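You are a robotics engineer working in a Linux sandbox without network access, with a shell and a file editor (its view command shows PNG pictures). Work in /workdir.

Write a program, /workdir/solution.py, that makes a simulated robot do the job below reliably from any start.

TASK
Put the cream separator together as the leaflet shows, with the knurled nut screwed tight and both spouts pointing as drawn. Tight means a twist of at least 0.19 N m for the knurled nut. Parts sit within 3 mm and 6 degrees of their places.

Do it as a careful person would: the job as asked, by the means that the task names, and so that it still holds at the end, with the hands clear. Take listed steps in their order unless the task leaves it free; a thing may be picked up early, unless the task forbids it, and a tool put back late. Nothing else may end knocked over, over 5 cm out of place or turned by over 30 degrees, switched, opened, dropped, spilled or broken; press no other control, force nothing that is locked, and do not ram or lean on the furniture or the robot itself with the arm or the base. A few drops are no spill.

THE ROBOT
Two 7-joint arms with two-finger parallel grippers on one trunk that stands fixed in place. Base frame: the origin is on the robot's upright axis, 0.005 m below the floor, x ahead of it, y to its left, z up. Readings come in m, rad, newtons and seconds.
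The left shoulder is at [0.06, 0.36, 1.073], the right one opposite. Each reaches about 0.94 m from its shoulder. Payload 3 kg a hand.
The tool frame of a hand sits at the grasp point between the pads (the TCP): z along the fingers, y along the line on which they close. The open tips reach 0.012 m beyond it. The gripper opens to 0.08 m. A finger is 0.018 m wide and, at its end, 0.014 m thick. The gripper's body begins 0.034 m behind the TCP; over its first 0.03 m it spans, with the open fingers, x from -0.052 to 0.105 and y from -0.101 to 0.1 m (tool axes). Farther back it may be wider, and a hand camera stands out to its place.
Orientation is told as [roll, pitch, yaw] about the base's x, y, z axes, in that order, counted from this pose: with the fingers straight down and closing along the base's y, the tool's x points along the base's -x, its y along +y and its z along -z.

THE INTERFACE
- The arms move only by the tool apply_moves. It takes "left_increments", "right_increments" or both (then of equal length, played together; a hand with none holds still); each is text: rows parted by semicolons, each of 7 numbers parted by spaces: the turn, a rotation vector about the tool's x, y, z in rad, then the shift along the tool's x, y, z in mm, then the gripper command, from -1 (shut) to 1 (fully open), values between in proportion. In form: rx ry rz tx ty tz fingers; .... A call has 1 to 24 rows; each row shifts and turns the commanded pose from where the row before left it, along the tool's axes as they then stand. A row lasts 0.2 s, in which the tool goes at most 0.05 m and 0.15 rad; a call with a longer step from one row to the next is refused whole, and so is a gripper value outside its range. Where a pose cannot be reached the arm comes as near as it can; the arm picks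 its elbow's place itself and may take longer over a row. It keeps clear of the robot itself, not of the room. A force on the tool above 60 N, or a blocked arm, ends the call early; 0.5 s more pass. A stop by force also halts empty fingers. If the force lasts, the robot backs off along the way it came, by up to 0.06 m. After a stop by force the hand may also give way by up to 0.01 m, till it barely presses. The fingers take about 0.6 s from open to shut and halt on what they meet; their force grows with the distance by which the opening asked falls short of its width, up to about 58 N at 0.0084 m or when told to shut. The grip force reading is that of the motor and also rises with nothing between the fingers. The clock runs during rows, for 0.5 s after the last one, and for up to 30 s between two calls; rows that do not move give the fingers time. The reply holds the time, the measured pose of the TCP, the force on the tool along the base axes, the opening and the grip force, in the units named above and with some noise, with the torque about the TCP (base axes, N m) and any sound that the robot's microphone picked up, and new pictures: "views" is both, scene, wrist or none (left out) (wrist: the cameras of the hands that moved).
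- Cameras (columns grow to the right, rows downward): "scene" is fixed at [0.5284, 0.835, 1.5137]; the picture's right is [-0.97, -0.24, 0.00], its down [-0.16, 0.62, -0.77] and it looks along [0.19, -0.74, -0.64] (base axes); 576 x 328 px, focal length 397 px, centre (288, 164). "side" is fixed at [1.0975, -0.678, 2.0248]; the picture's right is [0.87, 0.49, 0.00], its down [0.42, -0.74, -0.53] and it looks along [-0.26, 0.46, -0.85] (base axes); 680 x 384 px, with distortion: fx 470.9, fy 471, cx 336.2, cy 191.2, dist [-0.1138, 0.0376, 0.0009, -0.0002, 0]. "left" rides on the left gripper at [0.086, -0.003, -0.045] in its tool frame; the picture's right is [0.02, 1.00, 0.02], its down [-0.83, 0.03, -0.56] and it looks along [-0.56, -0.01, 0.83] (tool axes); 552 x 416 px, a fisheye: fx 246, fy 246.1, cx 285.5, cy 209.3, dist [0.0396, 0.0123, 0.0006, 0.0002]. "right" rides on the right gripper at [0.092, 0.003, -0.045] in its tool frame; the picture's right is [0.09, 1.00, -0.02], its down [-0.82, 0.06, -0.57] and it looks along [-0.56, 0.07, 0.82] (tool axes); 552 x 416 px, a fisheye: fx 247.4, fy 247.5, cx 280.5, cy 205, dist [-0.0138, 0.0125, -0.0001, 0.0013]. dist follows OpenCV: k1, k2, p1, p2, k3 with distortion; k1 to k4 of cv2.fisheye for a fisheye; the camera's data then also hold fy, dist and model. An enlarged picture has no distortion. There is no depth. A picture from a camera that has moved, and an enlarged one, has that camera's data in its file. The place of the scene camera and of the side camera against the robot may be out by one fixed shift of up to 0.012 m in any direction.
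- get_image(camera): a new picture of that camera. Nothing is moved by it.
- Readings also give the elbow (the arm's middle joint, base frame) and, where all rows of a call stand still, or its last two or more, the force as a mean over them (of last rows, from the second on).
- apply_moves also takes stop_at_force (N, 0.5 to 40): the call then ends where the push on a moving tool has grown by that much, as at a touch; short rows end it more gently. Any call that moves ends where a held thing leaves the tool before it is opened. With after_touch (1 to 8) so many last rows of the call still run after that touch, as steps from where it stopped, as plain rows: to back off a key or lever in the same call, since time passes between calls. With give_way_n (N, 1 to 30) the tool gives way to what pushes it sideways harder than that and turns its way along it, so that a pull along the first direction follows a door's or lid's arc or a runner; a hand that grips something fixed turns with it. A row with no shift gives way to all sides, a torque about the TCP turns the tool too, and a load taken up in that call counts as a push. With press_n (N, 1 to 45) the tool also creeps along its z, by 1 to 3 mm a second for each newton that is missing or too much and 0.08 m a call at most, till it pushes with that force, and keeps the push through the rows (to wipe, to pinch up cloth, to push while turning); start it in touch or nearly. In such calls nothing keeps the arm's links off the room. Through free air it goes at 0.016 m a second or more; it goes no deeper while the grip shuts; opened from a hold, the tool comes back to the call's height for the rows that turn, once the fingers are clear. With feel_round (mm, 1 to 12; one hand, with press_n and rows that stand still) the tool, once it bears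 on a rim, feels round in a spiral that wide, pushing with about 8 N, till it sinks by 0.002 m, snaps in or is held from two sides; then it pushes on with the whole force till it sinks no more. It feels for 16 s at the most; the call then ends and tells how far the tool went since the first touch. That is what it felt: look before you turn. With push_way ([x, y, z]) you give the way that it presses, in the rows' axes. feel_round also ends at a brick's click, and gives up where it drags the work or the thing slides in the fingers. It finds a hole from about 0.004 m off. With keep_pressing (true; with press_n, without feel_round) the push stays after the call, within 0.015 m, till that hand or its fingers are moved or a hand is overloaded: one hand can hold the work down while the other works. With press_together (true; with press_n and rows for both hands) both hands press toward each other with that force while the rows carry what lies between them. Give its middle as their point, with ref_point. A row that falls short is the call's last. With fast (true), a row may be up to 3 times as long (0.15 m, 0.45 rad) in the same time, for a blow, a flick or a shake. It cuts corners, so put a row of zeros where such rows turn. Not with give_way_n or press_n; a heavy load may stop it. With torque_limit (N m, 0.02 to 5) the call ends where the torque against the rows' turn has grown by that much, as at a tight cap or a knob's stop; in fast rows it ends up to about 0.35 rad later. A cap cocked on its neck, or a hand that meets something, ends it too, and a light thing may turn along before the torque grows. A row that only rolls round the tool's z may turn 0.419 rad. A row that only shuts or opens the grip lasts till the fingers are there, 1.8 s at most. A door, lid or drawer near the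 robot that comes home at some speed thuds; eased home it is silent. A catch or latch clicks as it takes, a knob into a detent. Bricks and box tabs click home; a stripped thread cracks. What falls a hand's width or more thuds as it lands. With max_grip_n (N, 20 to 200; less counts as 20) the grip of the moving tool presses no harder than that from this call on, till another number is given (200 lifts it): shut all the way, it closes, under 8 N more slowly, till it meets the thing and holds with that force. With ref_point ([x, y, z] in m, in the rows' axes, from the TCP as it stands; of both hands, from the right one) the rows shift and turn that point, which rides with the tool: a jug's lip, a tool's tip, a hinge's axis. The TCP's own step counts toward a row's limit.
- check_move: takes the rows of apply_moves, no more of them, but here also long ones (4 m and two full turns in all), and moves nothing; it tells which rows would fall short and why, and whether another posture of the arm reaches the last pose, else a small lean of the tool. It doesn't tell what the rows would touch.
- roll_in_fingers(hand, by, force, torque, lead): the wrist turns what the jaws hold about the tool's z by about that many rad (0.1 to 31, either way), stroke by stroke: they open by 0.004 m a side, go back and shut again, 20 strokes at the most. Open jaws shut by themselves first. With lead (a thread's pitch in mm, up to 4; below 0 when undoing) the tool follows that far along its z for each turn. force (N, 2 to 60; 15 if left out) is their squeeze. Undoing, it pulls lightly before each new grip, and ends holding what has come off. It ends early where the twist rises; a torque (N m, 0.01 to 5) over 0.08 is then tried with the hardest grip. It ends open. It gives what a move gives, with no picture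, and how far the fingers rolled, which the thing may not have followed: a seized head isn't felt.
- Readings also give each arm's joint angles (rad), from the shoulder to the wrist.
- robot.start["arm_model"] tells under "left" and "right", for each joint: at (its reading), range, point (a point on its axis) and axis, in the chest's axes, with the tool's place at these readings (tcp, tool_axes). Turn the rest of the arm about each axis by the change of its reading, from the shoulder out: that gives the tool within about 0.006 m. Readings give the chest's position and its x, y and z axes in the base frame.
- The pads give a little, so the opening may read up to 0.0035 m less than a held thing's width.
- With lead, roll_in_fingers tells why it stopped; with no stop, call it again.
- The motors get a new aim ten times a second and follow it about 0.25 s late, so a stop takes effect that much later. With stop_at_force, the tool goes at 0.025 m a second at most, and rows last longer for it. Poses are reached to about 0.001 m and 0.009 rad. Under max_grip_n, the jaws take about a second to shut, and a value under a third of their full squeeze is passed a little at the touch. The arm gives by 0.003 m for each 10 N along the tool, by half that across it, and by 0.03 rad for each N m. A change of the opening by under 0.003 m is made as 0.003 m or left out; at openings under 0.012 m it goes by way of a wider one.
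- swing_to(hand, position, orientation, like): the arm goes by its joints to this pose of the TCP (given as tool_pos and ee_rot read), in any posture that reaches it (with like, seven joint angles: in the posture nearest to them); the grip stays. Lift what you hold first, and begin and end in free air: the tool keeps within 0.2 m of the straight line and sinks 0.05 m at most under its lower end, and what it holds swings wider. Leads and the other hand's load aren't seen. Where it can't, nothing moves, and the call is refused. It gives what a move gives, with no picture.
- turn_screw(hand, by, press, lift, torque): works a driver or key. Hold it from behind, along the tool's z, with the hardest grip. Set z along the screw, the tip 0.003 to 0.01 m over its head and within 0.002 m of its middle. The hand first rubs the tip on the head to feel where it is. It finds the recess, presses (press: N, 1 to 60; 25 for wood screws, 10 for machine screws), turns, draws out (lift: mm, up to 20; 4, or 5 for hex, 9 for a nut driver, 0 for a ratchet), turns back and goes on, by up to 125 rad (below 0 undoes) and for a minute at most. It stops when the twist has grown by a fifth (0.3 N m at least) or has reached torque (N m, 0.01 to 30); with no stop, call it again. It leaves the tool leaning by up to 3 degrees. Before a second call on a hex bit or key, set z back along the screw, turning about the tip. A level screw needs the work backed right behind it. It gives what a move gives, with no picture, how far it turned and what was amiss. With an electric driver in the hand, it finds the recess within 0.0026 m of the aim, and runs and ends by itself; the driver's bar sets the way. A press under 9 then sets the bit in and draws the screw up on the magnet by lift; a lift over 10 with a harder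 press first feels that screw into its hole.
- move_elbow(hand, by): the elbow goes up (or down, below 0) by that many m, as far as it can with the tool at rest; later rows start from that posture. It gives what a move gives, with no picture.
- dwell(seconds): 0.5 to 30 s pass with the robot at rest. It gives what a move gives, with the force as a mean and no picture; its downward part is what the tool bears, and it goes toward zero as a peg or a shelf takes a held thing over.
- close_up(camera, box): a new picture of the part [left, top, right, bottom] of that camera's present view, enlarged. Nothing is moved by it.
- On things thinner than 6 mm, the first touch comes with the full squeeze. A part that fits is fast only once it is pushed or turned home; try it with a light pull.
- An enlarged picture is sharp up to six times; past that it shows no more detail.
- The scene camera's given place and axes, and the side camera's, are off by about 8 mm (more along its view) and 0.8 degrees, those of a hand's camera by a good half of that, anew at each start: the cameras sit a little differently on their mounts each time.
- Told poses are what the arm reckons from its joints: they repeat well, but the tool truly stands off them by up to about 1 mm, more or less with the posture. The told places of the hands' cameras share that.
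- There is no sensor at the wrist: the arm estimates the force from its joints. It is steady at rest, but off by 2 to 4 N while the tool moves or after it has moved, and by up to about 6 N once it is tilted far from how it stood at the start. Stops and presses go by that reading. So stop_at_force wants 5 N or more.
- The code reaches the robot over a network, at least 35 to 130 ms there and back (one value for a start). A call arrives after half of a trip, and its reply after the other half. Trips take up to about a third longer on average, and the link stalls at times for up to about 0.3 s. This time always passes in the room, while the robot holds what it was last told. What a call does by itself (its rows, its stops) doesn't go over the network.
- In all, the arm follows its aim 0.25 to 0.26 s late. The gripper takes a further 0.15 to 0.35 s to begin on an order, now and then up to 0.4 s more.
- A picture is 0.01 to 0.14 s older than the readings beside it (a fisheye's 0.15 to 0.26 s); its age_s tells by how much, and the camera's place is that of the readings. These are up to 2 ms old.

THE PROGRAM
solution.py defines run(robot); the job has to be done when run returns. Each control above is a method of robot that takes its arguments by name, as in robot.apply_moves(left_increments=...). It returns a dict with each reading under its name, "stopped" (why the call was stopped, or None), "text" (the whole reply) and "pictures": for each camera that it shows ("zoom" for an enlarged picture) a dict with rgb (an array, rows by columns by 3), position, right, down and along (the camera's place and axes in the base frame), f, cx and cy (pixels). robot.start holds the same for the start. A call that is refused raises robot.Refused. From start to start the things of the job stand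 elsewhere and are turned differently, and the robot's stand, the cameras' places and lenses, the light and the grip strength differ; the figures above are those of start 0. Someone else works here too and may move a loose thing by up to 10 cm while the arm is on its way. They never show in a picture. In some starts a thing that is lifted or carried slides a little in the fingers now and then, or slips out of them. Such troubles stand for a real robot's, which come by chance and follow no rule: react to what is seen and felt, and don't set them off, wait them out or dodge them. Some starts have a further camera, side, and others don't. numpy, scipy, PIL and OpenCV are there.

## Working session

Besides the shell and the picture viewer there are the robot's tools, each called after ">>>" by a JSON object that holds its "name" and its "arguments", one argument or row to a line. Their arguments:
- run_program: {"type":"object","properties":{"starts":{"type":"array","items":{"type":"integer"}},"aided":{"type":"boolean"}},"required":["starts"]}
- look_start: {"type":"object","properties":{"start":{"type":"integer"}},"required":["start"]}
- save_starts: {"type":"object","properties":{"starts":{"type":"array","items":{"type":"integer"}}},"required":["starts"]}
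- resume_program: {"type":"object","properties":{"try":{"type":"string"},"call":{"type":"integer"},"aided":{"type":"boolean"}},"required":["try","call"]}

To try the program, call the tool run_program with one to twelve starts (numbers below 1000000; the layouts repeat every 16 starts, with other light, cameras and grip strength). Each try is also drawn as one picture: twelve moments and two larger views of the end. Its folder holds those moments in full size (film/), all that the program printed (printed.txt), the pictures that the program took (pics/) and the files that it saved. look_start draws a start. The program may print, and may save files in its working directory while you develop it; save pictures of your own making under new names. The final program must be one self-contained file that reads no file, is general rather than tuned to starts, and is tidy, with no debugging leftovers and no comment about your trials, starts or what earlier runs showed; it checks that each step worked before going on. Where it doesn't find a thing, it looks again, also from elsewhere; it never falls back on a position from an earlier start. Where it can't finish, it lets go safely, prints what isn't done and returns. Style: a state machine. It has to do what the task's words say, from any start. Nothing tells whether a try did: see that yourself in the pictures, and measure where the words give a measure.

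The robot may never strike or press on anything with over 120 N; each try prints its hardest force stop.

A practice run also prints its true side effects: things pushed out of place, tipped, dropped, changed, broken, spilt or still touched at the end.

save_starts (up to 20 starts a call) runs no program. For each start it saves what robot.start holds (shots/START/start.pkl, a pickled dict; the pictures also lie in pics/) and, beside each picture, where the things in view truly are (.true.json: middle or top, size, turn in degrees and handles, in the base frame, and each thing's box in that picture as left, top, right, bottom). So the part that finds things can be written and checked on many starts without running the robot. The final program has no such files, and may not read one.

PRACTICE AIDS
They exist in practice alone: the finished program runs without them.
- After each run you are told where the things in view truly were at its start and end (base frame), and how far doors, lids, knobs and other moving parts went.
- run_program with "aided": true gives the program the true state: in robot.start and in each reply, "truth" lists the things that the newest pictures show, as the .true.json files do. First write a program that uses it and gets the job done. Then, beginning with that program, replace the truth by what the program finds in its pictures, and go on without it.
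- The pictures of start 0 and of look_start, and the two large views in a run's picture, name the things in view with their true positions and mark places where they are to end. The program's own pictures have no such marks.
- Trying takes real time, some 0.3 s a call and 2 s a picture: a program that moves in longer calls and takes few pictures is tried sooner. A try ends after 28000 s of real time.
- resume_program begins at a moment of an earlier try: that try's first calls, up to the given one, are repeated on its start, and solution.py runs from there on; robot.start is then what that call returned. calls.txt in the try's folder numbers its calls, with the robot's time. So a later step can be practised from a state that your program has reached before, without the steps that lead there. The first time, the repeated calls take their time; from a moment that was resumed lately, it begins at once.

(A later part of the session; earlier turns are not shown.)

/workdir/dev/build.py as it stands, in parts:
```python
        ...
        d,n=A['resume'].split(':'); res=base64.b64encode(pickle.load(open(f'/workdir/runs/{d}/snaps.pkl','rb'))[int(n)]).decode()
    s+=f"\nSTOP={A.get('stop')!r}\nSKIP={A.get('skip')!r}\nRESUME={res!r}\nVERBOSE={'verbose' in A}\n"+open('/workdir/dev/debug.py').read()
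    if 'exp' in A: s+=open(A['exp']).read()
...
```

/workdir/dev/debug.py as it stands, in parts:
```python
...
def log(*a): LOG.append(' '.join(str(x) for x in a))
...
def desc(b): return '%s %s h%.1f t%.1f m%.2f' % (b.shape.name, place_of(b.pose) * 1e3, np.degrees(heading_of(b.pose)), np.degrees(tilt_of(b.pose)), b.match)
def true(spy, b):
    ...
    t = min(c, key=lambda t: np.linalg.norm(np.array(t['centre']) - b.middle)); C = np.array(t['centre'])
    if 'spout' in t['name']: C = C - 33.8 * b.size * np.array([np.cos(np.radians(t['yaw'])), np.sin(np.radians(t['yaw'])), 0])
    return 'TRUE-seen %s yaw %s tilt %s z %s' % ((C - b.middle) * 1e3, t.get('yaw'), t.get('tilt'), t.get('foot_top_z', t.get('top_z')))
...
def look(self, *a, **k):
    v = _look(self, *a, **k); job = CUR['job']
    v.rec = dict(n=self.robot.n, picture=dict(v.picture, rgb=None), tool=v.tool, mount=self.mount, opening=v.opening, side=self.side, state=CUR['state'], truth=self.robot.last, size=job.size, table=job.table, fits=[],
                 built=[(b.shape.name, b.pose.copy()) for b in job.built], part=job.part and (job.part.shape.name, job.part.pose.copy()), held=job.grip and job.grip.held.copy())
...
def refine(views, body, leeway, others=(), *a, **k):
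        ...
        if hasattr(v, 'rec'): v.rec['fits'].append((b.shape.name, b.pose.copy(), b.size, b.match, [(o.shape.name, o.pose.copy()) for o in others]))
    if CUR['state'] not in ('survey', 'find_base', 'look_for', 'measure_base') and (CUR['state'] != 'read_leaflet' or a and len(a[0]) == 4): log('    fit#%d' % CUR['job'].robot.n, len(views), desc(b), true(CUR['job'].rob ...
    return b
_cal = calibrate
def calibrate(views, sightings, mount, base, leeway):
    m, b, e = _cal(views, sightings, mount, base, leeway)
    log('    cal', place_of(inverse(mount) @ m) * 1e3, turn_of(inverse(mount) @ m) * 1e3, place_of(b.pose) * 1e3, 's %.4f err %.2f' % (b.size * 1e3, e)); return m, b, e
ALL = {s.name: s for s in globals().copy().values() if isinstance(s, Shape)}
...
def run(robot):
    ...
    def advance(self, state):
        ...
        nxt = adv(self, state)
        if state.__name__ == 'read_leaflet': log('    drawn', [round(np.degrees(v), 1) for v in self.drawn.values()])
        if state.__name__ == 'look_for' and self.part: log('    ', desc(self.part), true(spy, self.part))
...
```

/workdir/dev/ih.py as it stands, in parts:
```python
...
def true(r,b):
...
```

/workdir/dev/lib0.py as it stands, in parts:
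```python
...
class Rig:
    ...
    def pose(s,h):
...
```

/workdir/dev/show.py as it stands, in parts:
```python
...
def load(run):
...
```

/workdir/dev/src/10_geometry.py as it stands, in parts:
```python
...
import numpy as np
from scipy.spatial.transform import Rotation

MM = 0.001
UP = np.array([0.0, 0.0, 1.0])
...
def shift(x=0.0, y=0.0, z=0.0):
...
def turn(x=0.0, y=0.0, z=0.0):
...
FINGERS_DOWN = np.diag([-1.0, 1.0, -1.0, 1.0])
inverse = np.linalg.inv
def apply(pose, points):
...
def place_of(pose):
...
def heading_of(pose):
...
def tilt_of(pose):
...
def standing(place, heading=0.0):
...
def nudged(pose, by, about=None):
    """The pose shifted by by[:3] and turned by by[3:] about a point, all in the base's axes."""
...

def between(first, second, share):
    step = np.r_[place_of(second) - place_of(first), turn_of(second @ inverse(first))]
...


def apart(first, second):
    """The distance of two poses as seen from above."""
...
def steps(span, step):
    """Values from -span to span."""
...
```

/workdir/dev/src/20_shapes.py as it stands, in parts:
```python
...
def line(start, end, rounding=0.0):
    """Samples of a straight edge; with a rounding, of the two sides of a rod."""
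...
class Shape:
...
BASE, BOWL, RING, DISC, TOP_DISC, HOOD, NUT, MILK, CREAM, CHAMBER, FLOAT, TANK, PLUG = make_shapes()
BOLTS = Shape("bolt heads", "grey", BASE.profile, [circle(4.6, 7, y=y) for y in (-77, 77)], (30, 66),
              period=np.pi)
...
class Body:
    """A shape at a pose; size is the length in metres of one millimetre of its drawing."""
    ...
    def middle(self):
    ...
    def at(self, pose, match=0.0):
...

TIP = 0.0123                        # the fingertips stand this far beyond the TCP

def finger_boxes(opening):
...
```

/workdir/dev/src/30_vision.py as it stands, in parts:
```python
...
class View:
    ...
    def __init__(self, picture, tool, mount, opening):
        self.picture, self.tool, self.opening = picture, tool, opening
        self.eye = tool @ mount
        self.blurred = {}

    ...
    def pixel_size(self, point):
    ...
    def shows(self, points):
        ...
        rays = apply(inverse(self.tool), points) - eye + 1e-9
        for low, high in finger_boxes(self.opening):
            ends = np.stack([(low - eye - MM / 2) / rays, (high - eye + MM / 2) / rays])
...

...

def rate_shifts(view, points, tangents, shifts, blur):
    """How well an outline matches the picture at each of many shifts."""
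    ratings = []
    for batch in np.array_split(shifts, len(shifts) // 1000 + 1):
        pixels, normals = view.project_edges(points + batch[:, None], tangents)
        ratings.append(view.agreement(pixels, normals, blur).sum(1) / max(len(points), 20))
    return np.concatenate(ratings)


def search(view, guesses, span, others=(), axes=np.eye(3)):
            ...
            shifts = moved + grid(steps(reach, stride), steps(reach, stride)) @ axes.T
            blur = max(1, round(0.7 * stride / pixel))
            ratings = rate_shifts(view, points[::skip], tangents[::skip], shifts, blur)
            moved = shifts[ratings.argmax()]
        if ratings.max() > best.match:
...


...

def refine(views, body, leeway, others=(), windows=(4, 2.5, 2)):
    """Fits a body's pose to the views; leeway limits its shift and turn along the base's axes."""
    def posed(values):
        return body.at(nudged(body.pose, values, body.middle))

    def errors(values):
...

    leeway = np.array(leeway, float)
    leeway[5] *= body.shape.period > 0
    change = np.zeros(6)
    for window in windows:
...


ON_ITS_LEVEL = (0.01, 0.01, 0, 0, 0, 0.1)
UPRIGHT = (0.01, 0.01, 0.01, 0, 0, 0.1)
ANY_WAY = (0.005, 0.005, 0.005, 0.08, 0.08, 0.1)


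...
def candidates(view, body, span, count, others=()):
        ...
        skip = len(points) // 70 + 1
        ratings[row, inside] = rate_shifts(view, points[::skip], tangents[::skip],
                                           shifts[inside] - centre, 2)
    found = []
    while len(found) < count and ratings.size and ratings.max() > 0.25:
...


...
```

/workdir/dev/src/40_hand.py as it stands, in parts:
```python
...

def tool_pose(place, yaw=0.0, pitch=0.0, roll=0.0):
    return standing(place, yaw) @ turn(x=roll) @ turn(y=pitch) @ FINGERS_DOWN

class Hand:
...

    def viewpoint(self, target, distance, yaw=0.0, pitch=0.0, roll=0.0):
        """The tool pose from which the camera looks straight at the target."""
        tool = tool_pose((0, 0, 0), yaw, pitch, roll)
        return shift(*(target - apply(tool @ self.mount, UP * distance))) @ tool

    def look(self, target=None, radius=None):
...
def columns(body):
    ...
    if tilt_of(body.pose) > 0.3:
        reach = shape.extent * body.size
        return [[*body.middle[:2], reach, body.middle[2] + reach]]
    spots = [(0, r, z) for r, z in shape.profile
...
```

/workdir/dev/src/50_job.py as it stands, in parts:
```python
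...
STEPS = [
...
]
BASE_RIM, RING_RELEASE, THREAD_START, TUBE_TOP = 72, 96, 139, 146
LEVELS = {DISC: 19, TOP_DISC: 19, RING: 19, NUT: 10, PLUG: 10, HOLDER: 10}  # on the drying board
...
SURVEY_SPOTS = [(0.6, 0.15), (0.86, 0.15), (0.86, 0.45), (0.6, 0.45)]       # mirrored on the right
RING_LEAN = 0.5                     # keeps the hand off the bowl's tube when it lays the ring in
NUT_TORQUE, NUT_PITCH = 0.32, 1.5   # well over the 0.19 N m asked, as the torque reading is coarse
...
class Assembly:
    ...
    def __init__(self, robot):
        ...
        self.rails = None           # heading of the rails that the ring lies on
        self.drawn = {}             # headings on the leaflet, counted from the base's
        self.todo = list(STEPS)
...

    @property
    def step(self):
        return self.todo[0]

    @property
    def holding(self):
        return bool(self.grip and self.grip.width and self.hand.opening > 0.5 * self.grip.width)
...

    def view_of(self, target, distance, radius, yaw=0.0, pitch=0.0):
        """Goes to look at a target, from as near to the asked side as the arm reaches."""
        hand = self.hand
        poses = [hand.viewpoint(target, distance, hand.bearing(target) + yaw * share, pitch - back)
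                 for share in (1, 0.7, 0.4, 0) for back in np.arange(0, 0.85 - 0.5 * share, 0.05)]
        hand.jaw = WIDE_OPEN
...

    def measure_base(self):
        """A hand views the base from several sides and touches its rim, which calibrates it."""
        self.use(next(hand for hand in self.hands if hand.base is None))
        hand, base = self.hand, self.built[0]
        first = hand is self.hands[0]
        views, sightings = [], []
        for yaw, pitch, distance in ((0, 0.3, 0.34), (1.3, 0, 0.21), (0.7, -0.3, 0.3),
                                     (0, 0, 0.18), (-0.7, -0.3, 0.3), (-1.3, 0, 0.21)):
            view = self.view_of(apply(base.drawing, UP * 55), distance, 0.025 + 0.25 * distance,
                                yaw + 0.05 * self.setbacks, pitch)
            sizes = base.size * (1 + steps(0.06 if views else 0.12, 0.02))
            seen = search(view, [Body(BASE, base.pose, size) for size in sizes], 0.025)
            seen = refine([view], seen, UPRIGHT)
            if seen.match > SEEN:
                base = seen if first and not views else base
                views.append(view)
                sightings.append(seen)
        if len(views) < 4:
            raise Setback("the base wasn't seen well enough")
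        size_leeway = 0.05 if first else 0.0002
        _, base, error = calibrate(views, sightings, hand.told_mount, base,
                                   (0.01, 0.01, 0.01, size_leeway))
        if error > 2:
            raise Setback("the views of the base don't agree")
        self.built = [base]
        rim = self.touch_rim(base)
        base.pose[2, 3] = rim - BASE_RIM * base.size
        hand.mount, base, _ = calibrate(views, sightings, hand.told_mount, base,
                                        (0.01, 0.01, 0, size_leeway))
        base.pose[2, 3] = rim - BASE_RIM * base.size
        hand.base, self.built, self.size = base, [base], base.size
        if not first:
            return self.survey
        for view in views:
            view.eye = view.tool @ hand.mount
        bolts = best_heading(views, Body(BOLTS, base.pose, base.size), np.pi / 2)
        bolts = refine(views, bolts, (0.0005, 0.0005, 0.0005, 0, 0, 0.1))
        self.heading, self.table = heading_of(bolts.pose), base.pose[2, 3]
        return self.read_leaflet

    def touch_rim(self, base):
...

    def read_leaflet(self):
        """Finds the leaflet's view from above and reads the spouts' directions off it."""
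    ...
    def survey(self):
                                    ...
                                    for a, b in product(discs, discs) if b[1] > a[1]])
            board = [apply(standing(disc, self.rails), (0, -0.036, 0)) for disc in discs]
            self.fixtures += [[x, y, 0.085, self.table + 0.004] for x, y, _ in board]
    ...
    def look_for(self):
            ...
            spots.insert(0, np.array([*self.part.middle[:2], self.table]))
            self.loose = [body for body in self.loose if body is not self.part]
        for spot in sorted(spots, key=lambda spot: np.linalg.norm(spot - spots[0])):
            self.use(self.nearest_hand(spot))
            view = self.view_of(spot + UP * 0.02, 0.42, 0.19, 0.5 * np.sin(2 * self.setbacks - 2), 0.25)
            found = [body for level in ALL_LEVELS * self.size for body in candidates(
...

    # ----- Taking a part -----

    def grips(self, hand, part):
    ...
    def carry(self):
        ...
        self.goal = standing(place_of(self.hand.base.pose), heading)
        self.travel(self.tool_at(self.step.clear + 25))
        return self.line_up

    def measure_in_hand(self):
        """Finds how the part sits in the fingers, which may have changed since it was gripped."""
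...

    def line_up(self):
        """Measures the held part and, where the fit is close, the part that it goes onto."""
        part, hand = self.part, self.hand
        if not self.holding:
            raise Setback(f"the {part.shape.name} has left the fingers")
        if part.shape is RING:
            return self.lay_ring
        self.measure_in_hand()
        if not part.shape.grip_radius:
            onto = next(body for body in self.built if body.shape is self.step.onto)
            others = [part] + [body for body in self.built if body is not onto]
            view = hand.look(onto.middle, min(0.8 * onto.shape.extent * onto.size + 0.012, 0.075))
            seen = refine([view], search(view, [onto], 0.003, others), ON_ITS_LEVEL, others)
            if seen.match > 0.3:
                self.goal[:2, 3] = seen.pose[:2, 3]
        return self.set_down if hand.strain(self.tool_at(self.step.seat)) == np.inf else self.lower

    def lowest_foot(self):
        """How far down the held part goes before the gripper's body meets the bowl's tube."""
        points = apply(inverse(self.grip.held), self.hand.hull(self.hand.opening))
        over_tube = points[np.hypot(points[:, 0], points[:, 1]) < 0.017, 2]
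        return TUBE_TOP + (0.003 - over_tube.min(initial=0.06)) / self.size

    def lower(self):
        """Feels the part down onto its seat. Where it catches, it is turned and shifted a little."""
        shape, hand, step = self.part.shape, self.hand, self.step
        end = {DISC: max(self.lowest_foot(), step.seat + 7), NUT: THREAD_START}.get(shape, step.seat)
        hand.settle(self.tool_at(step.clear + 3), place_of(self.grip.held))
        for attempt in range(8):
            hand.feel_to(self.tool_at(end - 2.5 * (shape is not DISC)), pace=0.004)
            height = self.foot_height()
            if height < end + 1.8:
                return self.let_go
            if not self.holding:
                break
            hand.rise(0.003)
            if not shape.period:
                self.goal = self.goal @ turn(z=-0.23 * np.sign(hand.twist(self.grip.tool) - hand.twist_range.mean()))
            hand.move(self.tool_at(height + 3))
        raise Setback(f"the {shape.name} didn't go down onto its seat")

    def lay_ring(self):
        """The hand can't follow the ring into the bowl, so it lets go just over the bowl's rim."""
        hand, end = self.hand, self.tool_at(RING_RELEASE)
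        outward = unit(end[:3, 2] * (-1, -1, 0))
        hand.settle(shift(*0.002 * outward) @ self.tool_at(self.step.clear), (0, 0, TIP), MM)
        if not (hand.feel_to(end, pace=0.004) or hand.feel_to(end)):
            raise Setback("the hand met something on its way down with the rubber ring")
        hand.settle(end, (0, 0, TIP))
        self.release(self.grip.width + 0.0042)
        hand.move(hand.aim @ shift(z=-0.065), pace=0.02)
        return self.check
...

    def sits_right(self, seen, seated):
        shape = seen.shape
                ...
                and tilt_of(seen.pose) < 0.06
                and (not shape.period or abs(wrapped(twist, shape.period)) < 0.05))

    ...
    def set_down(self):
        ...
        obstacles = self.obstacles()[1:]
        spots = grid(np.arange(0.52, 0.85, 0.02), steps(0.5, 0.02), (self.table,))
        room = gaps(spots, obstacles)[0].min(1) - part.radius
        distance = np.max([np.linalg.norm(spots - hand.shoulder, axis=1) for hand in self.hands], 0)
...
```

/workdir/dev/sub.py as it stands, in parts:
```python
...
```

```bash
cd /workdir/dev && cp -r src src_v2 && python3 - <<'E'
from sub import sub
# ---- geometry
sub('10','''def between(first''','''def moved_in(frame, pose, by):
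    """The pose shifted by by[:3] and turned by by[3:], along and about the axes of a frame."""
    return frame @ shift(*by[:3]) @ turn(*by[3:]) @ inverse(frame) @ pose


def between(first''')
# ---- shapes
sub('20','''TIP = 0.0123 ''','''def finger_edges():
    """The edges of the wide open fingers that the hand's camera sees, in the tool frame."""
    ends = [((8.33, 49.47, -4.5), (8.33, 49.47, 8)), ((8.33, 54.36, -4.5), (8.33, 54.36, 7)),
            ((8.93, 56.2, -7), (10, 64.4, -21)), ((10, 66.47, -24), (10, 66.47, -32)),
            ((-8.33, 41, -5.66), (-8.33, 47, -5.66)), ((7.32, 41, 10.8), (7.32, 53, 10.8)),
            ((-8.93, 48.47, -7), (-10, 55.9, -20))]
    return [line(*np.multiply(pair, (1, side, 1))) for pair in ends for side in (-1, 1)]


FINGERS = Shape("fingers", "grey", [(0, 0), (70, 0), (0, 0.1)], finger_edges(), (0, 0))
TIP = 0.0123 ''')
# ---- vision
sub('30','''        self.picture, self.tool, self.opening = picture, tool, opening
        self.eye = tool @ mount
''','''        self.picture, self.tool, self.eye = picture, tool, tool @ mount
        self.gripper = finger_boxes(opening)
''')
sub('30','for low, high in finger_boxes(self.opening):','for low, high in self.gripper:')
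sub('30','''def rate_shifts(view, points, tangents, shifts, blur):
    """How well an outline matches the picture at each of many shifts."""
    ratings = []
    for batch in np.array_split(shifts, len(shifts) // 1000 + 1):
        pixels, normals = view.project_edges(points + batch[:, None], tangents)
        ratings.append(view.agreement(pixels, normals, blur).sum(1) / max(len(points), 20))
    return np.concatenate(ratings)
''','''def rate(view, points, tangents, blur):
    """How well each of many outlines matches the picture."""
    scores = view.agreement(*view.project_edges(points, tangents), max(1, round(blur)))
    return scores.sum(1) / max(points.shape[1], 20)
''')
sub('30','''            blur = max(1, round(0.7 * stride / pixel))
            ratings = rate_shifts(view, points[::skip], tangents[::skip], shifts, blur)
''','''            ratings = rate(view, points[::skip] + shifts[:, None], tangents[::skip],
                           0.7 * stride / pixel)
''')
sub('30','''        ratings[row, inside] = rate_shifts(view, points[::skip], tangents[::skip],
                                           shifts[inside] - centre, 2)
''','''        ratings[row, inside] = rate(view, points[::skip] + shifts[inside, None] - centre,
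                                    tangents[::skip], 2)
''')
sub('30','''def refine(views, body, leeway, others=(), windows=(4, 2.5, 2)):
    """Fits a body's pose to the views; leeway limits its shift and turn along the base's axes."""
    def posed(values):
        return body.at(nudged(body.pose, values, body.middle))
''','''def refine(views, body, leeway, others=(), windows=(4, 2.5, 2), frame=None):
    """Fits a body's pose to the views; leeway limits its shift and turn along the frame's axes."""
    def posed(values):
        return body.at(moved_in(shift(*body.middle) if frame is None else frame, body.pose, values))
''')
sub('30','''    leeway = np.array(leeway, float)
    leeway[5] *= body.shape.period > 0
''','''    leeway = np.array(leeway, float)
    leeway[5] *= body.shape.period > 0 or frame is not None
''')
sub('30','''ON_ITS_LEVEL = ''','''def hunt(view, body, leeway, frame, others=()):
    """Finds a body that may be shifted and turned any way, by ever narrower swarms of guesses."""
    draws = np.random.default_rng(0)
    points, tangents = outline(view, body, others)
    points, tangents = apply(inverse(frame), points[::2]), tangents[::2] @ frame[:3, :3]
    moves = np.zeros((1, 6))
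    for spread, blur, keep in ((1.2, 1.2, 40), (0.4, 0.8, 20), (0.15, 0.5, 10), (0.06, 0.3, 5)):
        count = 4000 // len(moves)
        scatter = draws.laplace(size=(len(moves), count, 6)) * np.linspace(0, 1, count)[:, None] ** 0.3
        moves = (moves[:, None] + spread * scatter * leeway).reshape(-1, 6)
        turns = Rotation.from_rotvec(-moves[:, 3:]).as_matrix()
        ratings = rate(view, apply(frame, points @ turns + moves[:, None, :3]),
                       tangents @ turns @ frame[:3, :3].T, blur * MM / view.pixel_size(body.middle))
        ranking = np.argsort(0.005 * abs(moves / leeway).sum(1) - ratings)
        if count < len(moves):
            ranking = ranking[np.sort(np.unique(ranking // count, return_index=True)[1])]
        moves = moves[ranking[:keep]]
    guesses = [body] + [body.at(moved_in(frame, body.pose, move)) for move in moves]
    return best_of([refine([view], guess, leeway, others, (3, 2), frame) for guess in guesses], -1)


HELD_ACROSS = (0.0012, 0.0003, 0.0025, 0.01, 0.08, 0.01)
HELD_BY_WALL = (0.0015, 0.0005, 0.002, 0.025, 0.05, 0.06)
NEAR_ITS_SEAT = (0.0025, 0.0025, 0.003, 0.05, 0.05, 0.08)
ON_ITS_LEVEL = ''')
sub('30','ANY_WAY = (0.005, 0.005, 0.005, 0.08, 0.08, 0.1)\n','')
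s=open('src/30_vision.py').read()
s=s[:s.index('def calibrate(')]+'''def calibrate(sightings, mount, base):
    """Finds the camera's true seat on the hand, and the base's place and size with it.

    Each sighting is a view, with the base or the fingers as fitted to that view alone. Gives the
    mount, the base and the remaining error in pixels.
    """
    def model(values):
        fitted = Body(BASE, shift(*values[6:9]) @ base.pose, base.size * (1 + values[9]))
        return mount @ shift(*values[:3]) @ turn(*values[3:6]), fitted

    def errors(values):
        seat, fitted = model(values)
        return np.concatenate([
            misfit(view, view.tool @ seat, fitted if seen.shape is BASE else seen.at(view.tool), pairs)
            for (view, seen), pairs in zip(sightings, paired)])

    paired = [pair_edges(view, seen, 2) for view, seen in sightings]
    leeway = [0.003] * 3 + [0.005] * 3 + [0.01] * 3 + [0.05]
    values = solve(errors, np.zeros(10), leeway, (50, 10, 3, 3, 2))
    return *model(values), np.median(abs(errors(values)))


'''
open('src/30_vision.py','w').write(s)
# ---- hand
sub('40','''    def viewpoint(self, target, distance, yaw=0.0, pitch=0.0, roll=0.0):
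        """The tool pose from which the camera looks straight at the target."""
        tool = tool_pose((0, 0, 0), yaw, pitch, roll)
        return shift(*(target - apply(tool @ self.mount, UP * distance))) @ tool
''','''    def viewpoint(self, target, distance, yaw, pitch, aside):
        """The tool pose from which the camera has the target that far ahead and aside."""
        tool = tool_pose((0, 0, 0), yaw, pitch)
        return shift(*(target - apply(tool @ self.mount, (aside, 0, distance)))) @ tool
''')
sub('40','''def tool_pose(place, yaw=0.0, pitch=0.0, roll=0.0):
    return standing(place, yaw) @ turn(x=roll) @ turn(y=pitch) @ FINGERS_DOWN''','''def tool_pose(place, yaw=0.0, pitch=0.0):
    return standing(place, yaw) @ turn(y=pitch) @ FINGERS_DOWN''')
# ---- job
sub('50','def view_of(self, target, distance, radius, yaw=0.0, pitch=0.0):','def view_of(self, target, distance, radius, yaw=0.0, pitch=0.0, aside=0.0):')
sub('50','''        poses = [hand.viewpoint(target, distance, hand.bearing(target) + yaw * share, pitch - back)
''','''        ahead = hand.bearing(target)
        poses = [hand.viewpoint(target, distance, ahead + yaw * share, pitch - back, aside)
''')
s=open('src/50_job.py').read()
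a,b=s.index('    def measure_base'),s.index('    def read_leaflet')
s=s[:a]+'''    def measure_base(self):
        """A hand views the base from several sides, and its own fingers, which calibrates it."""
        self.use(next(hand for hand in self.hands if hand.base is None))
        hand, base = self.hand, self.built[0]
        first = hand is self.hands[0]
        sightings = []
        for distance, yaw, pitch, aside in BASE_VIEWS:
            view = self.view_of(apply(base.drawing, UP * 55), distance, 0.025 + 0.25 * distance,
                                yaw + 0.05 * self.setbacks, pitch, aside)
            sizes = base.size * (1 + steps(0.08 if sightings else 0.12, 0.02))
            seen = search(view, [Body(BASE, base.pose, size) for size in sizes], 0.025)
            seen = refine([view], seen, UPRIGHT)
            if seen.match > SEEN:
                base = seen if first and not sightings else base
                sightings.append((view, seen))
        views = [view for view, _ in sightings]
        if len(views) < len(BASE_VIEWS) - 2:
            raise Setback("the base wasn't seen well enough")
        hand.mount, base, _ = calibrate(sightings, hand.told_mount, base)
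        mount, base, error = calibrate(sightings + self.see_fingers(), hand.told_mount, base)
        hand.mount = mount if error < 2 else hand.told_mount
        if error >= 2:
            raise Setback("the views of the base don't agree")
        hand.base = base
        if not first:
            return self.survey
        for view in views:
            view.eye = view.tool @ hand.mount
        bolts = best_heading(views, Body(BOLTS, base.pose, base.size), np.pi / 2)
        bolts = refine(views, bolts, (0.0005, 0.0005, 0.0005, 0, 0, 0.1))
        self.built, self.size = [base], base.size
        self.heading, self.table = heading_of(bolts.pose), base.pose[2, 3]
        return self.read_leaflet

    def see_fingers(self):
        hand, sightings = self.hand, []
        for side in (-1, 1):
            view = hand.look(apply(hand.pose, (0, side * 0.05, -0.008)), 0.03)
            view.gripper = []
            seen = search(view, [Body(FINGERS, view.tool, MM)], 0.004, axes=view.eye[:3, :3])
            sightings.append((view, refine([view], seen, UPRIGHT)))
        return [(view, seen) for view, seen in sightings if seen.match > SEEN]

'''+s[b:]
a,b=s.index('    def measure_in_hand'),s.index('    def lowest_foot')
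s=s[:a]+'''    def line_up(self):
        """Measures how the part sits in the fingers, and where the part is that it goes onto."""
        part, grip, hand = self.part, self.grip, self.hand
        if not self.holding:
            raise Setback(f"the {part.shape.name} has left the fingers")
        if part.shape is RING:
            return self.lay_ring
        by_wall = part.shape.grip_radius > 0
        part.pose = hand.pose @ grip.held
        view = hand.look() if by_wall else hand.look(part.middle, part.extent + 0.012)
        seen = hunt(view, part, HELD_BY_WALL if by_wall else HELD_ACROSS, view.tool)
        if seen.match < 0.3:
            raise Setback(f"the {part.shape.name} isn't seen in the hand")
        part.pose, grip.held = seen.pose, inverse(view.tool) @ seen.pose
        onto = next(body for body in self.built if body.shape is self.step.onto)
        others = [part] + [body for body in self.built if body is not onto]
        if not by_wall:
            view = hand.look(onto.middle, min(0.8 * onto.extent + 0.012, 0.075))
        seen = refine([view], search(view, [onto], 0.002, others), ON_ITS_LEVEL, others)
        if seen.match > 0.3 and apart(seen.pose, self.goal) < 0.004:
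            self.goal[:2, 3] = seen.pose[:2, 3]
        return self.set_down if hand.strain(self.tool_at(self.step.seat)) == np.inf else self.lower

'''+s[b:]
open('src/50_job.py','w').write(s)
sub('50','''RING_LEAN = ''','''BASE_VIEWS = [(0.34, 0, 0.3, 0), (0.21, 1.3, 0, 0), (0.3, 0.7, -0.3, 0), (0.2, 0.2, -0.15, 0.1),
              (0.18, 0, 0, 0), (0.2, -0.2, -0.15, -0.1), (0.3, -0.7, -0.3, 0), (0.21, -1.3, 0, 0)]
RING_LEAN = ''')
sub('20','''    @property
    def top(self):''','''    @property
    def extent(self):
        return self.shape.extent * self.size

    @property
    def top(self):''')
import re
for f in ('40_hand','50_job'):
    s=open(f'src/{f}.py').read(); s=re.sub(r'(\w+)\.shape\.extent \* \1\.size',r'\1.extent',s); open(f'src/{f}.py','w').write(s)
sub('40','''        reach = shape.extent * body.size
        return [[*body.middle[:2], reach, body.middle[2] + reach]]''','''        return [[*body.middle[:2], body.extent, body.middle[2] + body.extent]]''')
s=open('debug.py').read()
s=s.replace("opening=v.opening,","opening=self.opening,").replace("def calibrate(views, sightings, mount, base, leeway):\n    m, b, e = _cal(views, sightings, mount, base, leeway)","def calibrate(sightings, mount, base):\n    m, b, e = _cal(sightings, mount, base)").replace("(b.size * 1e3, e)); return","(b.size * 1e3, e), np.array([100 * x.match for _, x in sightings], int)); return")
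s=s.replace("[round(np.degrees(v), 1) for v in self.drawn.values()]","np.degrees(list(self.drawn.values()))")
s=s.replace("    if CUR['state'] not in (","    if not CUR.get('quiet') and CUR['state'] not in (")
s=s.replace("_cal = calibrate","""_hunt = hunt
def hunt(view, body, leeway, frame, others=()):
    CUR['quiet'] = 1; b = _hunt(view, body, leeway, frame, others); CUR['quiet'] = 0
    view.rec['fits'][-6:] = [(b.shape.name, b.pose.copy(), b.size, b.match, [(o.shape.name, o.pose.copy()) for o in others])]
    log('    fit#%d' % CUR['job'].robot.n, 1, desc(b), true(CUR['job'].robot, b)); return b
_cal = calibrate""")
s=s.replace("""    if 'spout' in t['name']: C = C - 33.8 * b.size * np.array([np.cos(np.radians(t['yaw'])), np.sin(np.radians(t['yaw'])), 0])""","""    if 'spout' in t['name']: C = C - 33.8 * b.size * np.array([np.cos(np.radians(t['yaw'])), np.sin(np.radians(t['yaw'])), b.pose[2, 0]])""")
open('debug.py','w').write(s)
E
cat > t5.py <<'E'
from show import *
from ih import true
np.set_printoptions(suppress=True, precision=1, linewidth=200)
for run in sys.argv[1:]:
    for r in load(run):
        if 'file' not in r or not r['part']: continue
        sh=ALL[r['part'][0]]; v=view_of(r); built=[Body(ALL[n],p,r['size']) for n,p in r['built']]
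        if r['state']=='line_up' and r['picture'].get('model')=='fisheye':
            f=hunt(v,Body(sh,v.tool@r['held'],r['size']),HELD_BY_WALL,v.tool)
            onto=next(b for b in built if b.shape is next(s.onto for s in STEPS if s.shape is sh)); others=[f]+[b for b in built if b is not onto]
            g=refine([v],search(v,[onto],0.002,others),ON_ITS_LEVEL,others)
            print(run[-2:],r['n'],sh.name,'%.2f'%f.match,true(r,f)[0],'onto %.2f'%g.match,len(outline(v,g,others)[0]),(place_of(g.pose)-place_of(onto.pose))*1e3,(true(r,g) or [0])[0])
        if r['state']=='check':
            b=Body(sh,r['part'][1],r['size']); f=hunt(v,b,NEAR_ITS_SEAT,shift(*b.middle),built)
            print('      check',r['n'],sh.name,'%.2f (%.2f) h%.1f t%.1f'%(f.match,r['fits'][-1][3],np.degrees(heading_of(f.pose)),np.degrees(tilt_of(f.pose))),true(r,f))
E
python3 t5.py 021_start0 021_start1 021_start5 021_start7
```

```text
      check 78 bowl bottom 0.75 (0.74) h-1.4 t0.6 (array([-0.2,  0.1,  1. ]), -92.0, 0)
t0 102 milk spout 0.67 [0.  1.2 0.8] onto 0.67 184 [-1.  -0.4  0. ] 0
      check 111 milk spout 0.76 (0.71) h119.7 t0.2 (array([ 0.3, -0.2, -0.9]), 119.0, 0)
t0 126 cream spout 0.63 [ 0.5 -0.   1.3] onto 0.61 233 [ 0.2 -0.9  0. ] [-0.3  0.8  0. ]
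t0 157 cream spout 0.56 [0.3 0.2 0.7] onto 0.58 217 [-0.9 -0.3  0. ] [-0.5  1.1  0. ]
      check 166 cream spout 0.79 (0.75) h-123.3 t0.0 (array([ 0.2,  0.6, -0.2]), -123.0, 0)
t0 181 float chamber 0.76 [ 0.5 -0.8  0.5] onto 0.76 68 [-0.8 -0.2  0. ] [0.3 0.3 1. ]
      check 190 float chamber 0.74 (0.73) h-4.1 t0.0 (array([-0.6, -0.5, -1.4]), -142.0, 0)
      check 213 float 0.73 (0.66) h1.2 t0.3 (array([-0.1, -0. , -0.5]), -111.0, 0)
t0 226 milk tank 0.71 [-0.9  0.  -0.8] onto 0.67 74 [ 1.9 -0.5  0. ] [-1.3 -0.4 -0.1]
t0 259 milk tank 0.69 [-1.5 -0.4 -1. ] onto 0.35 34 [ 0.3 -2.2  0. ] [-12.8   4.3   2.9]
      check 84 bowl bottom 0.74 (0.73) h24.7 t0.5 (array([-0.2, -0.4,  0.5]), -98.0, 0)
t1 99 milk spout 0.72 [0.3 0.5 0.3] onto 0.53 123 [-0.4  0.5  0. ] 0
      check 107 milk spout 0.77 (0.69) h118.1 t0.2 (array([-0.7,  1.3, -0.7]), 119.0, 0)
t1 120 cream spout 0.61 [ 0.2 -0.7 -0.1] onto 0.68 171 [-0.2  0.5  0. ] [-1.1  0.2 -0.5]
      check 129 cream spout 0.76 (0.64) h-123.3 t0.2 (array([ 0.1, -0.4, -0.3]), -123.0, 0)
t1 143 float chamber 0.69 [-0.   0.8 -0.5] onto 0.68 96 [0.7 0.1 0. ] [-0.6  0.6 -0.5]
      check 152 float chamber 0.66 (0.66) h-4.0 t0.3 (array([ 0.1,  0.1, -1. ]), -123.0, 0)
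      check 173 float 0.72 (0.67) h1.0 t0.4 (array([ 0.4,  1.2, -0.3]), -52.0, 0)
t1 185 milk tank 0.68 [-0.3  0.6 -1.8] onto 0.25 8 [1.1 0.3 0. ] [-0.   0.8 -0.3]
t1 216 milk tank 0.53 [-2.5 -0.5 -0.6] onto 0.35 11 [ 1.2 -2.9  0. ] [ 0.8  1.  -0.3]
t1 247 milk tank 0.61 [-2.   0.1 -1.5] onto 0.42 13 [-0.3 -2.9  0. ] [-0.7  1.  -0.3]
      check 81 bowl bottom 0.74 (0.73) h29.3 t0.7 (array([-0.7,  1.9,  0.7]), -114.0, 0)
t5 94 milk spout 0.73 [-0.5  1.2 -1. ] onto 0.66 166 [-1.1 -2.   0. ] 0
t5 125 milk spout 0.62 [-1.   2.3 -1.6] onto 0.67 167 [-0.9 -1.9  0. ] 0
      check 152 milk spout 0.77 (0.40) h104.3 t5.5 (array([-0.2,  1. , -0.4]), 105.0, 5)
      check 154 milk spout 0.78 (0.43) h104.3 t5.4 (array([-0.5,  1.3, -0.1]), 105.0, 5)
      check 156 milk spout 0.78 (0.38) h104.3 t5.5 (array([-0.3,  0.9, -0.4]), 105.0, 5)
      check 132 bowl bottom 0.73 (0.73) h112.2 t0.5 (array([ 0.8, -0.4,  1.8]), -42.0, 0)
t7 145 milk spout 0.63 [-2.1 -1.7  2.1] onto 0.59 182 [-0.1  1.3  0. ] 0
      check 154 milk spout 0.73 (0.70) h106.2 t0.2 (array([ 0.1,  0.1, -0. ]), 106.0, 0)
t7 166 cream spout 0.65 [-0.1  0.5  0.2] onto 0.65 190 [-0.2 -0.5  0. ] [ 0.5  0.3 -0.1]
      check 175 cream spout 0.78 (0.75) h136.7 t0.3 (array([-0.4,  0.1, -0.5]), 137.0, 0)
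      check 177 cream spout 0.75 (0.71) h136.5 t0.1 (array([ 0.5,  0.3, -0.5]), 137.0, 0)
      check 179 cream spout 0.76 (0.71) h136.7 t0.4 (array([-0.2,  0.1, -0.5]), 137.0, 0)
t7 193 cream spout 0.60 [ 1.3 -2.5  3.2] onto 0.65 247 [0.5 1.2 0. ] [ 0.  -1.3 -0.1]
      check 202 cream spout 0.79 (0.75) h-130.5 t0.2 (array([ 0.4, -1.4,  0.8]), -130.0, 0)
      check 204 cream spout 0.73 (0.70) h-130.4 t0.2 (array([ 0.4, -0.9,  0.8]), -130.0, 0)
      check 206 cream spout 0.75 (0.64) h-130.4 t0.2 (array([ 1. , -1.2, -0. ]), -130.0, 0)
```

```bash
cd /workdir/dev && python3 - <<'E'
from sub import sub
sub('30','''def hunt(view, body, leeway, frame, others=()):
    """Finds a body that may be shifted and turned any way, by ever narrower swarms of guesses."""
    draws = np.random.default_rng(0)
''','''def swarm(view, body, leeway, frame, others, draws):
    """The best few of many random poses round the body's, drawn ever more narrowly."""
''')
sub('30','''    guesses = [body] + [body.at(moved_in(frame, body.pose, move)) for move in moves]
    return best_of([refine([view], guess, leeway, others, (3, 2), frame) for guess in guesses], -1)
''','''    return [body.at(moved_in(frame, body.pose, move)) for move in moves]


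def hunt(view, body, leeway, frame, others=()):
    """Finds a body that may be shifted and turned any way, by about leeway in the frame."""
    draws = np.random.default_rng(0)
    for _ in range(3):
        guesses = [body] + swarm(view, body, leeway, frame, others, draws)
        body = best_of([refine([view], guess, leeway, others, (3, 2), frame) for guess in guesses], -1)
        if body.match > 0.7:
            break
    return body
''')
sub('50','''        self.travel(self.tool_at(self.step.clear + 25))
''','''        above = [self.tool_at(self.step.clear + extra) for extra in (25, 50, 75)]
        reached = [tool for tool in above[1:] if self.hand.strain(tool) < 0.5]
        self.travel(reached[-1] if reached and self.part.shape is TANK else above[0])
''')
sub('50','if seen.match > 0.3 and apart(seen.pose, self.goal) < 0.004:','if seen.match > (0.5 if by_wall else 0.3) and apart(seen.pose, self.goal) < 0.004:')
s=open('src/50_job.py').read()
a,b=s.index('    def lower(self)'),s.index('    def lay_ring')
s=s[:a]+'''    def lower(self):
        """Feels the part down onto its seat."""
        shape, hand, step = self.part.shape, self.hand, self.step
        end = {DISC: max(self.lowest_foot(), step.seat + 7), NUT: THREAD_START}.get(shape, step.seat)
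        hand.settle(self.tool_at(step.clear + 3), place_of(self.grip.held))
        hand.feel_to(self.tool_at(end - 2.5 * (shape is not DISC)), pace=0.004)
        if self.foot_height() < end + 2.5:
            return self.let_go
        if shape is BOWL:
            return self.find_flats
        raise Setback(f"the {shape.name} didn't go down onto its seat")

    def find_flats(self):
        """The spindle is a hexagon: turns the bowl bit by bit till it slides on."""
        hand = self.hand
        way = -1 if hand.twist(hand.aim) > hand.twist_range.mean() else 1
        for _ in range(7):
            hand.feel_to(self.tool_at(self.step.seat), 14)
            if self.foot_height() < SPINDLE_FLATS - 3:
                return self.let_go
            if not self.holding:
                break
            hand.move(self.tool_at(self.step.clear))
            self.goal = self.goal @ turn(z=way * np.pi / 18)
            hand.settle(self.tool_at(self.step.clear), place_of(self.grip.held))
        raise Setback("the bowl bottom didn't go onto the spindle")

'''+s[b:]
a,b=s.index('        reach = seated.extent'),s.index('    def sits_right')
s=s[:a]+'''        view = self.view_of(seated.middle, 0.16 + 1.2 * seated.extent, seated.extent + 0.012, yaw)
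        if seated.shape.period > np.pi:
            seated = best_heading([view], seated, 0.3)
        return hunt(view, seated, NEAR_ITS_SEAT, shift(*seated.middle), self.built)

'''+s[b:]
open('src/50_job.py','w').write(s)
sub('50','BASE_RIM, RING_RELEASE, THREAD_START, TUBE_TOP = 72, 96, 139, 146','SPINDLE_FLATS, RING_RELEASE, THREAD_START, TUBE_TOP = 84, 96, 139, 146')
sub('50','shape.period)) < 0.05))','shape.period)) < 0.075))')
sub('50','''        room = gaps(spots, obstacles)''','''        spots = spots[self.table_top.find_simplex(spots[:, :2]) >= 0]
        room = gaps(spots, obstacles)''')
sub('50','np.arange(0.52, 0.85, 0.02)','np.arange(0.5, 0.9, 0.02)')
sub('50','''            board = [apply''','''            self.table_top = Delaunay([body.middle[:2] for body in self.built + self.loose
                                       if body.match > 0.55 or body.shape in (BASE, DISC)])
            board = [apply''')
sub('50','''        self.drawn = {}  ''','''        self.table_top = None       # the area between the parts, which is known to be table
        self.drawn = {}  ''')
sub('10','from scipy.spatial.transform','from scipy.spatial import Delaunay\nfrom scipy.spatial.transform')
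sub('50','''            self.loose = [body for body in self.loose if body is not self.part]
''','''            self.loose = [body for body in self.loose if body is not self.part]
            if apart(self.part.pose, self.hand.base.pose) < 0.1 and self.seen_on_seat():
                return self.check
''')
sub('50','''    # ----- Taking a part -----
''','''    def seen_on_seat(self):
        self.goal = standing(place_of(self.hand.base.pose), heading_of(self.part.pose))
        seated = self.part.at(self.goal @ shift(z=self.step.seat * self.size))
        return self.inspect(seated, 0.0).match > 0.45

    # ----- Taking a part -----
''')
E
cat > x3.py <<'E'
def experiment(job, spy):
    state=job.find_base
    while not (state.__name__=='lower' and job.step.shape is HOOD): state=job.advance(state)
    CUR['dump'](job,'lower'); log('@%d'%spy.n)
    hand, part, grip = job.hand, job.part, job.grip
    def tool_at(h,x=0,y=0): return shift(x*MM,y*MM)@job.tool_at(h)
    def where(): return (place_of(hand.pose@grip.held)-place_of(job.goal))/job.size
    hand.settle(tool_at(149),place_of(grip.held))
    hand.feel_to(tool_at(104),pace=0.004)
    for r in (0,.7,1.5):
        for x,y in ((r,0),(0,r),(-r,0),(0,-r))[:4 if r else 1]:
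            hand.settle(tool_at(104,x,y),place_of(grip.held)); row=[where()]
            hand.feel_to(tool_at(85,x,y)); row.append(where())
            if where()[2]>87 and x:
                hand.feel_to(tool_at(85,x,y),14); row+=['14N',where()]
            if where()[2]>87:
                t=spy.clock; hand.press_down(10,2,feel_round=3); row+=['round',where(),round(spy.clock-t,1)]
            log('ROW',x,y,*row)
            hand.move(shift(z=(104-where()[2])*job.size)@hand.aim,pace=0.01)
E
python3 build.py exp=x3.py 'skip=(RING,DISC,TOP_DISC)'
```

```text
(no output)
```

>>> {"name": "run_program", "arguments": {
  "starts": [0,5,7],
  "aided": true
}}

```text
start 0: the program ran to its end; ended at 247 s after 155 calls; force stops 0; side effects: sep hood is still touched; picture: runs/023_start0/film.png
truly, at the start (base frame, m): bowl bottom middle [0.596, 0.047, 0.782], turned -91.0 degrees; rubber ring middle [0.678, -0.29, 0.766]; cone disc middle [0.615, -0.208, 0.772], turned -163.0 degrees; cone disc middle [0.607, -0.282, 0.772], turned -16.0 degrees; cone disc middle [0.599, -0.357, 0.772], turned -140.0 degrees; cone disc middle [0.591, -0.431, 0.772], turned -45.0 degrees; top disc middle [0.686, -0.216, 0.778], turned -99.0 degrees; bowl hood middle [0.84, -0.152, 0.77], turned -92.0 degrees; milk spout middle [0.634, 0.315, 0.771], turned -94.0 degrees; cream spout middle [0.887, -0.294, 0.763], turned 75.0 degrees; float chamber middle [0.856, 0.061, 0.768], turned -142.0 degrees; float middle [0.578, 0.174, 0.76], turned -109.0 degrees; milk tank middle [0.849, 0.412, 0.784], turned -86.0 degrees; tap plug middle [0.648, -0.453, 0.796], turned -130.0 degrees; knurled nut middle [0.677, -0.378, 0.761], turned 103.0 degrees; drying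 board middle [0.639, -0.323, 0.763], turned -96.0 degrees
truly, at the end (base frame, m): bowl bottom middle [0.725, -0.003, 0.854], turned -94.0 degrees; rubber ring middle [0.678, -0.29, 0.766]; cone disc middle [0.615, -0.208, 0.772], turned -163.0 degrees; cone disc middle [0.607, -0.282, 0.772], turned -16.0 degrees; cone disc middle [0.599, -0.357, 0.772], turned -140.0 degrees; cone disc middle [0.591, -0.431, 0.772], turned -45.0 degrees; top disc middle [0.686, -0.216, 0.778], turned -99.0 degrees; bowl hood middle [0.724, -0.005, 0.872], turned -77.0 degrees; milk spout middle [0.634, 0.315, 0.771], turned -94.0 degrees; cream spout middle [0.887, -0.294, 0.763], turned 75.0 degrees; float chamber middle [0.856, 0.061, 0.768], turned -142.0 degrees; float middle [0.578, 0.174, 0.76], turned -109.0 degrees; milk tank middle [0.849, 0.412, 0.784], turned -86.0 degrees; tap plug middle [0.648, -0.453, 0.796], turned -130.0 degrees; knurled nut middle [0.677, -0.378, 0.761], turned 103.0 degrees; leaflet middle [1.069, 0.094, 0.868], turned -94.0 degrees
done 7, real 302 s

start 5: the program ran to its end; ended at 599 s after 339 calls; force stops 0; side effects: sep hood is still touched; picture: runs/023_start5/film.png
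truly, at the start (base frame, m): bowl bottom middle [0.751, -0.285, 0.783], turned -137.0 degrees; rubber ring middle [0.551, -0.433, 0.768]; cone disc middle [0.496, -0.358, 0.774], turned -102.0 degrees; cone disc middle [0.489, -0.427, 0.774], turned -109.0 degrees; cone disc middle [0.482, -0.496, 0.774], turned -102.0 degrees; cone disc middle [0.475, -0.565, 0.774], turned 77.0 degrees; top disc middle [0.562, -0.364, 0.78], turned -168.0 degrees; bowl hood middle [0.592, -0.056, 0.772], turned -100.0 degrees; milk spout middle [0.66, 0.17, 0.773], turned -125.0 degrees; cream spout middle [0.781, -0.479, 0.766], turned 54.0 degrees; float chamber middle [0.844, 0.001, 0.77], turned -124.0 degrees; float middle [0.695, -0.008, 0.763], turned -90.0 degrees; milk tank middle [0.843, 0.18, 0.785], turned -91.0 degrees; tap plug middle [0.568, -0.562, 0.796], turned 147.0 degrees; knurled nut middle [0.54, -0.514, 0.764], turned -92.0 degrees; drying board middle [0.519, -0.465, 0.766], turned -96.0 degrees
truly, at the end (base frame, m): bowl bottom middle [0.68, -0.191, 0.85], turned 133.0 degrees; rubber ring middle [0.551, -0.433, 0.768]; cone disc middle [0.496, -0.358, 0.774], turned -102.0 degrees; cone disc middle [0.489, -0.427, 0.774], turned -109.0 degrees; cone disc middle [0.482, -0.496, 0.774], turned -102.0 degrees; cone disc middle [0.475, -0.565, 0.774], turned 77.0 degrees; top disc middle [0.562, -0.364, 0.78], turned -168.0 degrees; bowl hood middle [0.678, -0.193, 0.869], turned -116.0 degrees; milk spout middle [0.615, 0.298, 0.773], turned -89.0 degrees; cream spout middle [0.781, -0.479, 0.766], turned 54.0 degrees; float chamber middle [0.844, 0.001, 0.77], turned -124.0 degrees; float middle [0.695, -0.008, 0.763], turned -90.0 degrees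; milk tank middle [0.843, 0.18, 0.785], turned -91.0 degrees; tap plug middle [0.568, -0.562, 0.796], turned 147.0 degrees; knurled nut middle [0.54, -0.514, 0.764], turned -92.0 degrees; leaflet middle [0.996, -0.111, 0.877], turned -103.0 degrees
check: the bowl bottom isn't seen on its seat
look_for: the bowl bottom wasn't found
look_for: the bowl bottom wasn't found
choose: the bowl bottom can't be reached
look_for: the bowl bottom wasn't found
look_for: the bowl bottom wasn't found
done 7, real 706 s

start 7: the program ran to its end; ended at 264 s after 170 calls; force stops 0; side effects: sep hood is still touched; picture: runs/023_start7/film.png
truly, at the start (base frame, m): bowl bottom middle [0.856, -0.279, 0.773], turned -91.0 degrees; rubber ring middle [0.641, -0.308, 0.757]; cone disc middle [0.606, -0.215, 0.763], turned 157.0 degrees; cone disc middle [0.576, -0.282, 0.763], turned -141.0 degrees; cone disc middle [0.546, -0.35, 0.763], turned -33.0 degrees; cone disc middle [0.516, -0.417, 0.763], turned -132.0 degrees; top disc middle [0.671, -0.244, 0.77], turned -66.0 degrees; bowl hood middle [0.606, -0.052, 0.762], turned -117.0 degrees; milk spout middle [0.783, -0.438, 0.762], turned 112.0 degrees; cream spout middle [0.873, 0.263, 0.755], turned 84.0 degrees; float chamber middle [0.865, 0.061, 0.76], turned -121.0 degrees; float middle [0.669, -0.008, 0.752], turned -122.0 degrees; milk tank middle [0.699, 0.189, 0.775], turned -105.0 degrees; tap plug middle [0.57, -0.43, 0.787], turned -61.0 degrees; knurled nut middle [0.621, -0.386, 0.753], turned 113.0 degrees; drying board middle [0.593, -0.331, 0.755], turned -114.0 degrees
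truly, at the end (base frame, m): bowl bottom middle [0.734, -0.12, 0.844], turned -40.0 degrees; rubber ring middle [0.641, -0.308, 0.757]; cone disc middle [0.606, -0.215, 0.763], turned 157.0 degrees; cone disc middle [0.576, -0.282, 0.763], turned -141.0 degrees; cone disc middle [0.546, -0.35, 0.763], turned -33.0 degrees; cone disc middle [0.516, -0.417, 0.763], turned -132.0 degrees; top disc middle [0.671, -0.244, 0.77], turned -66.0 degrees; bowl hood middle [0.734, -0.121, 0.865], turned -130.0 degrees; milk spout middle [0.783, -0.438, 0.762], turned 112.0 degrees; cream spout middle [0.873, 0.263, 0.755], turned 84.0 degrees; float chamber middle [0.865, 0.061, 0.76], turned -121.0 degrees; float middle [0.669, -0.008, 0.752], turned -122.0 degrees; milk tank middle [0.699, 0.189, 0.775], turned -105.0 degrees; tap plug middle [0.57, -0.43, 0.787], turned -61.0 degrees; knurled nut middle [0.621, -0.386, 0.753], turned 113.0 degrees; drying board middle [0.593, -0.331, 0.755], turned -114.0 degrees
done 7, real 294 s
```

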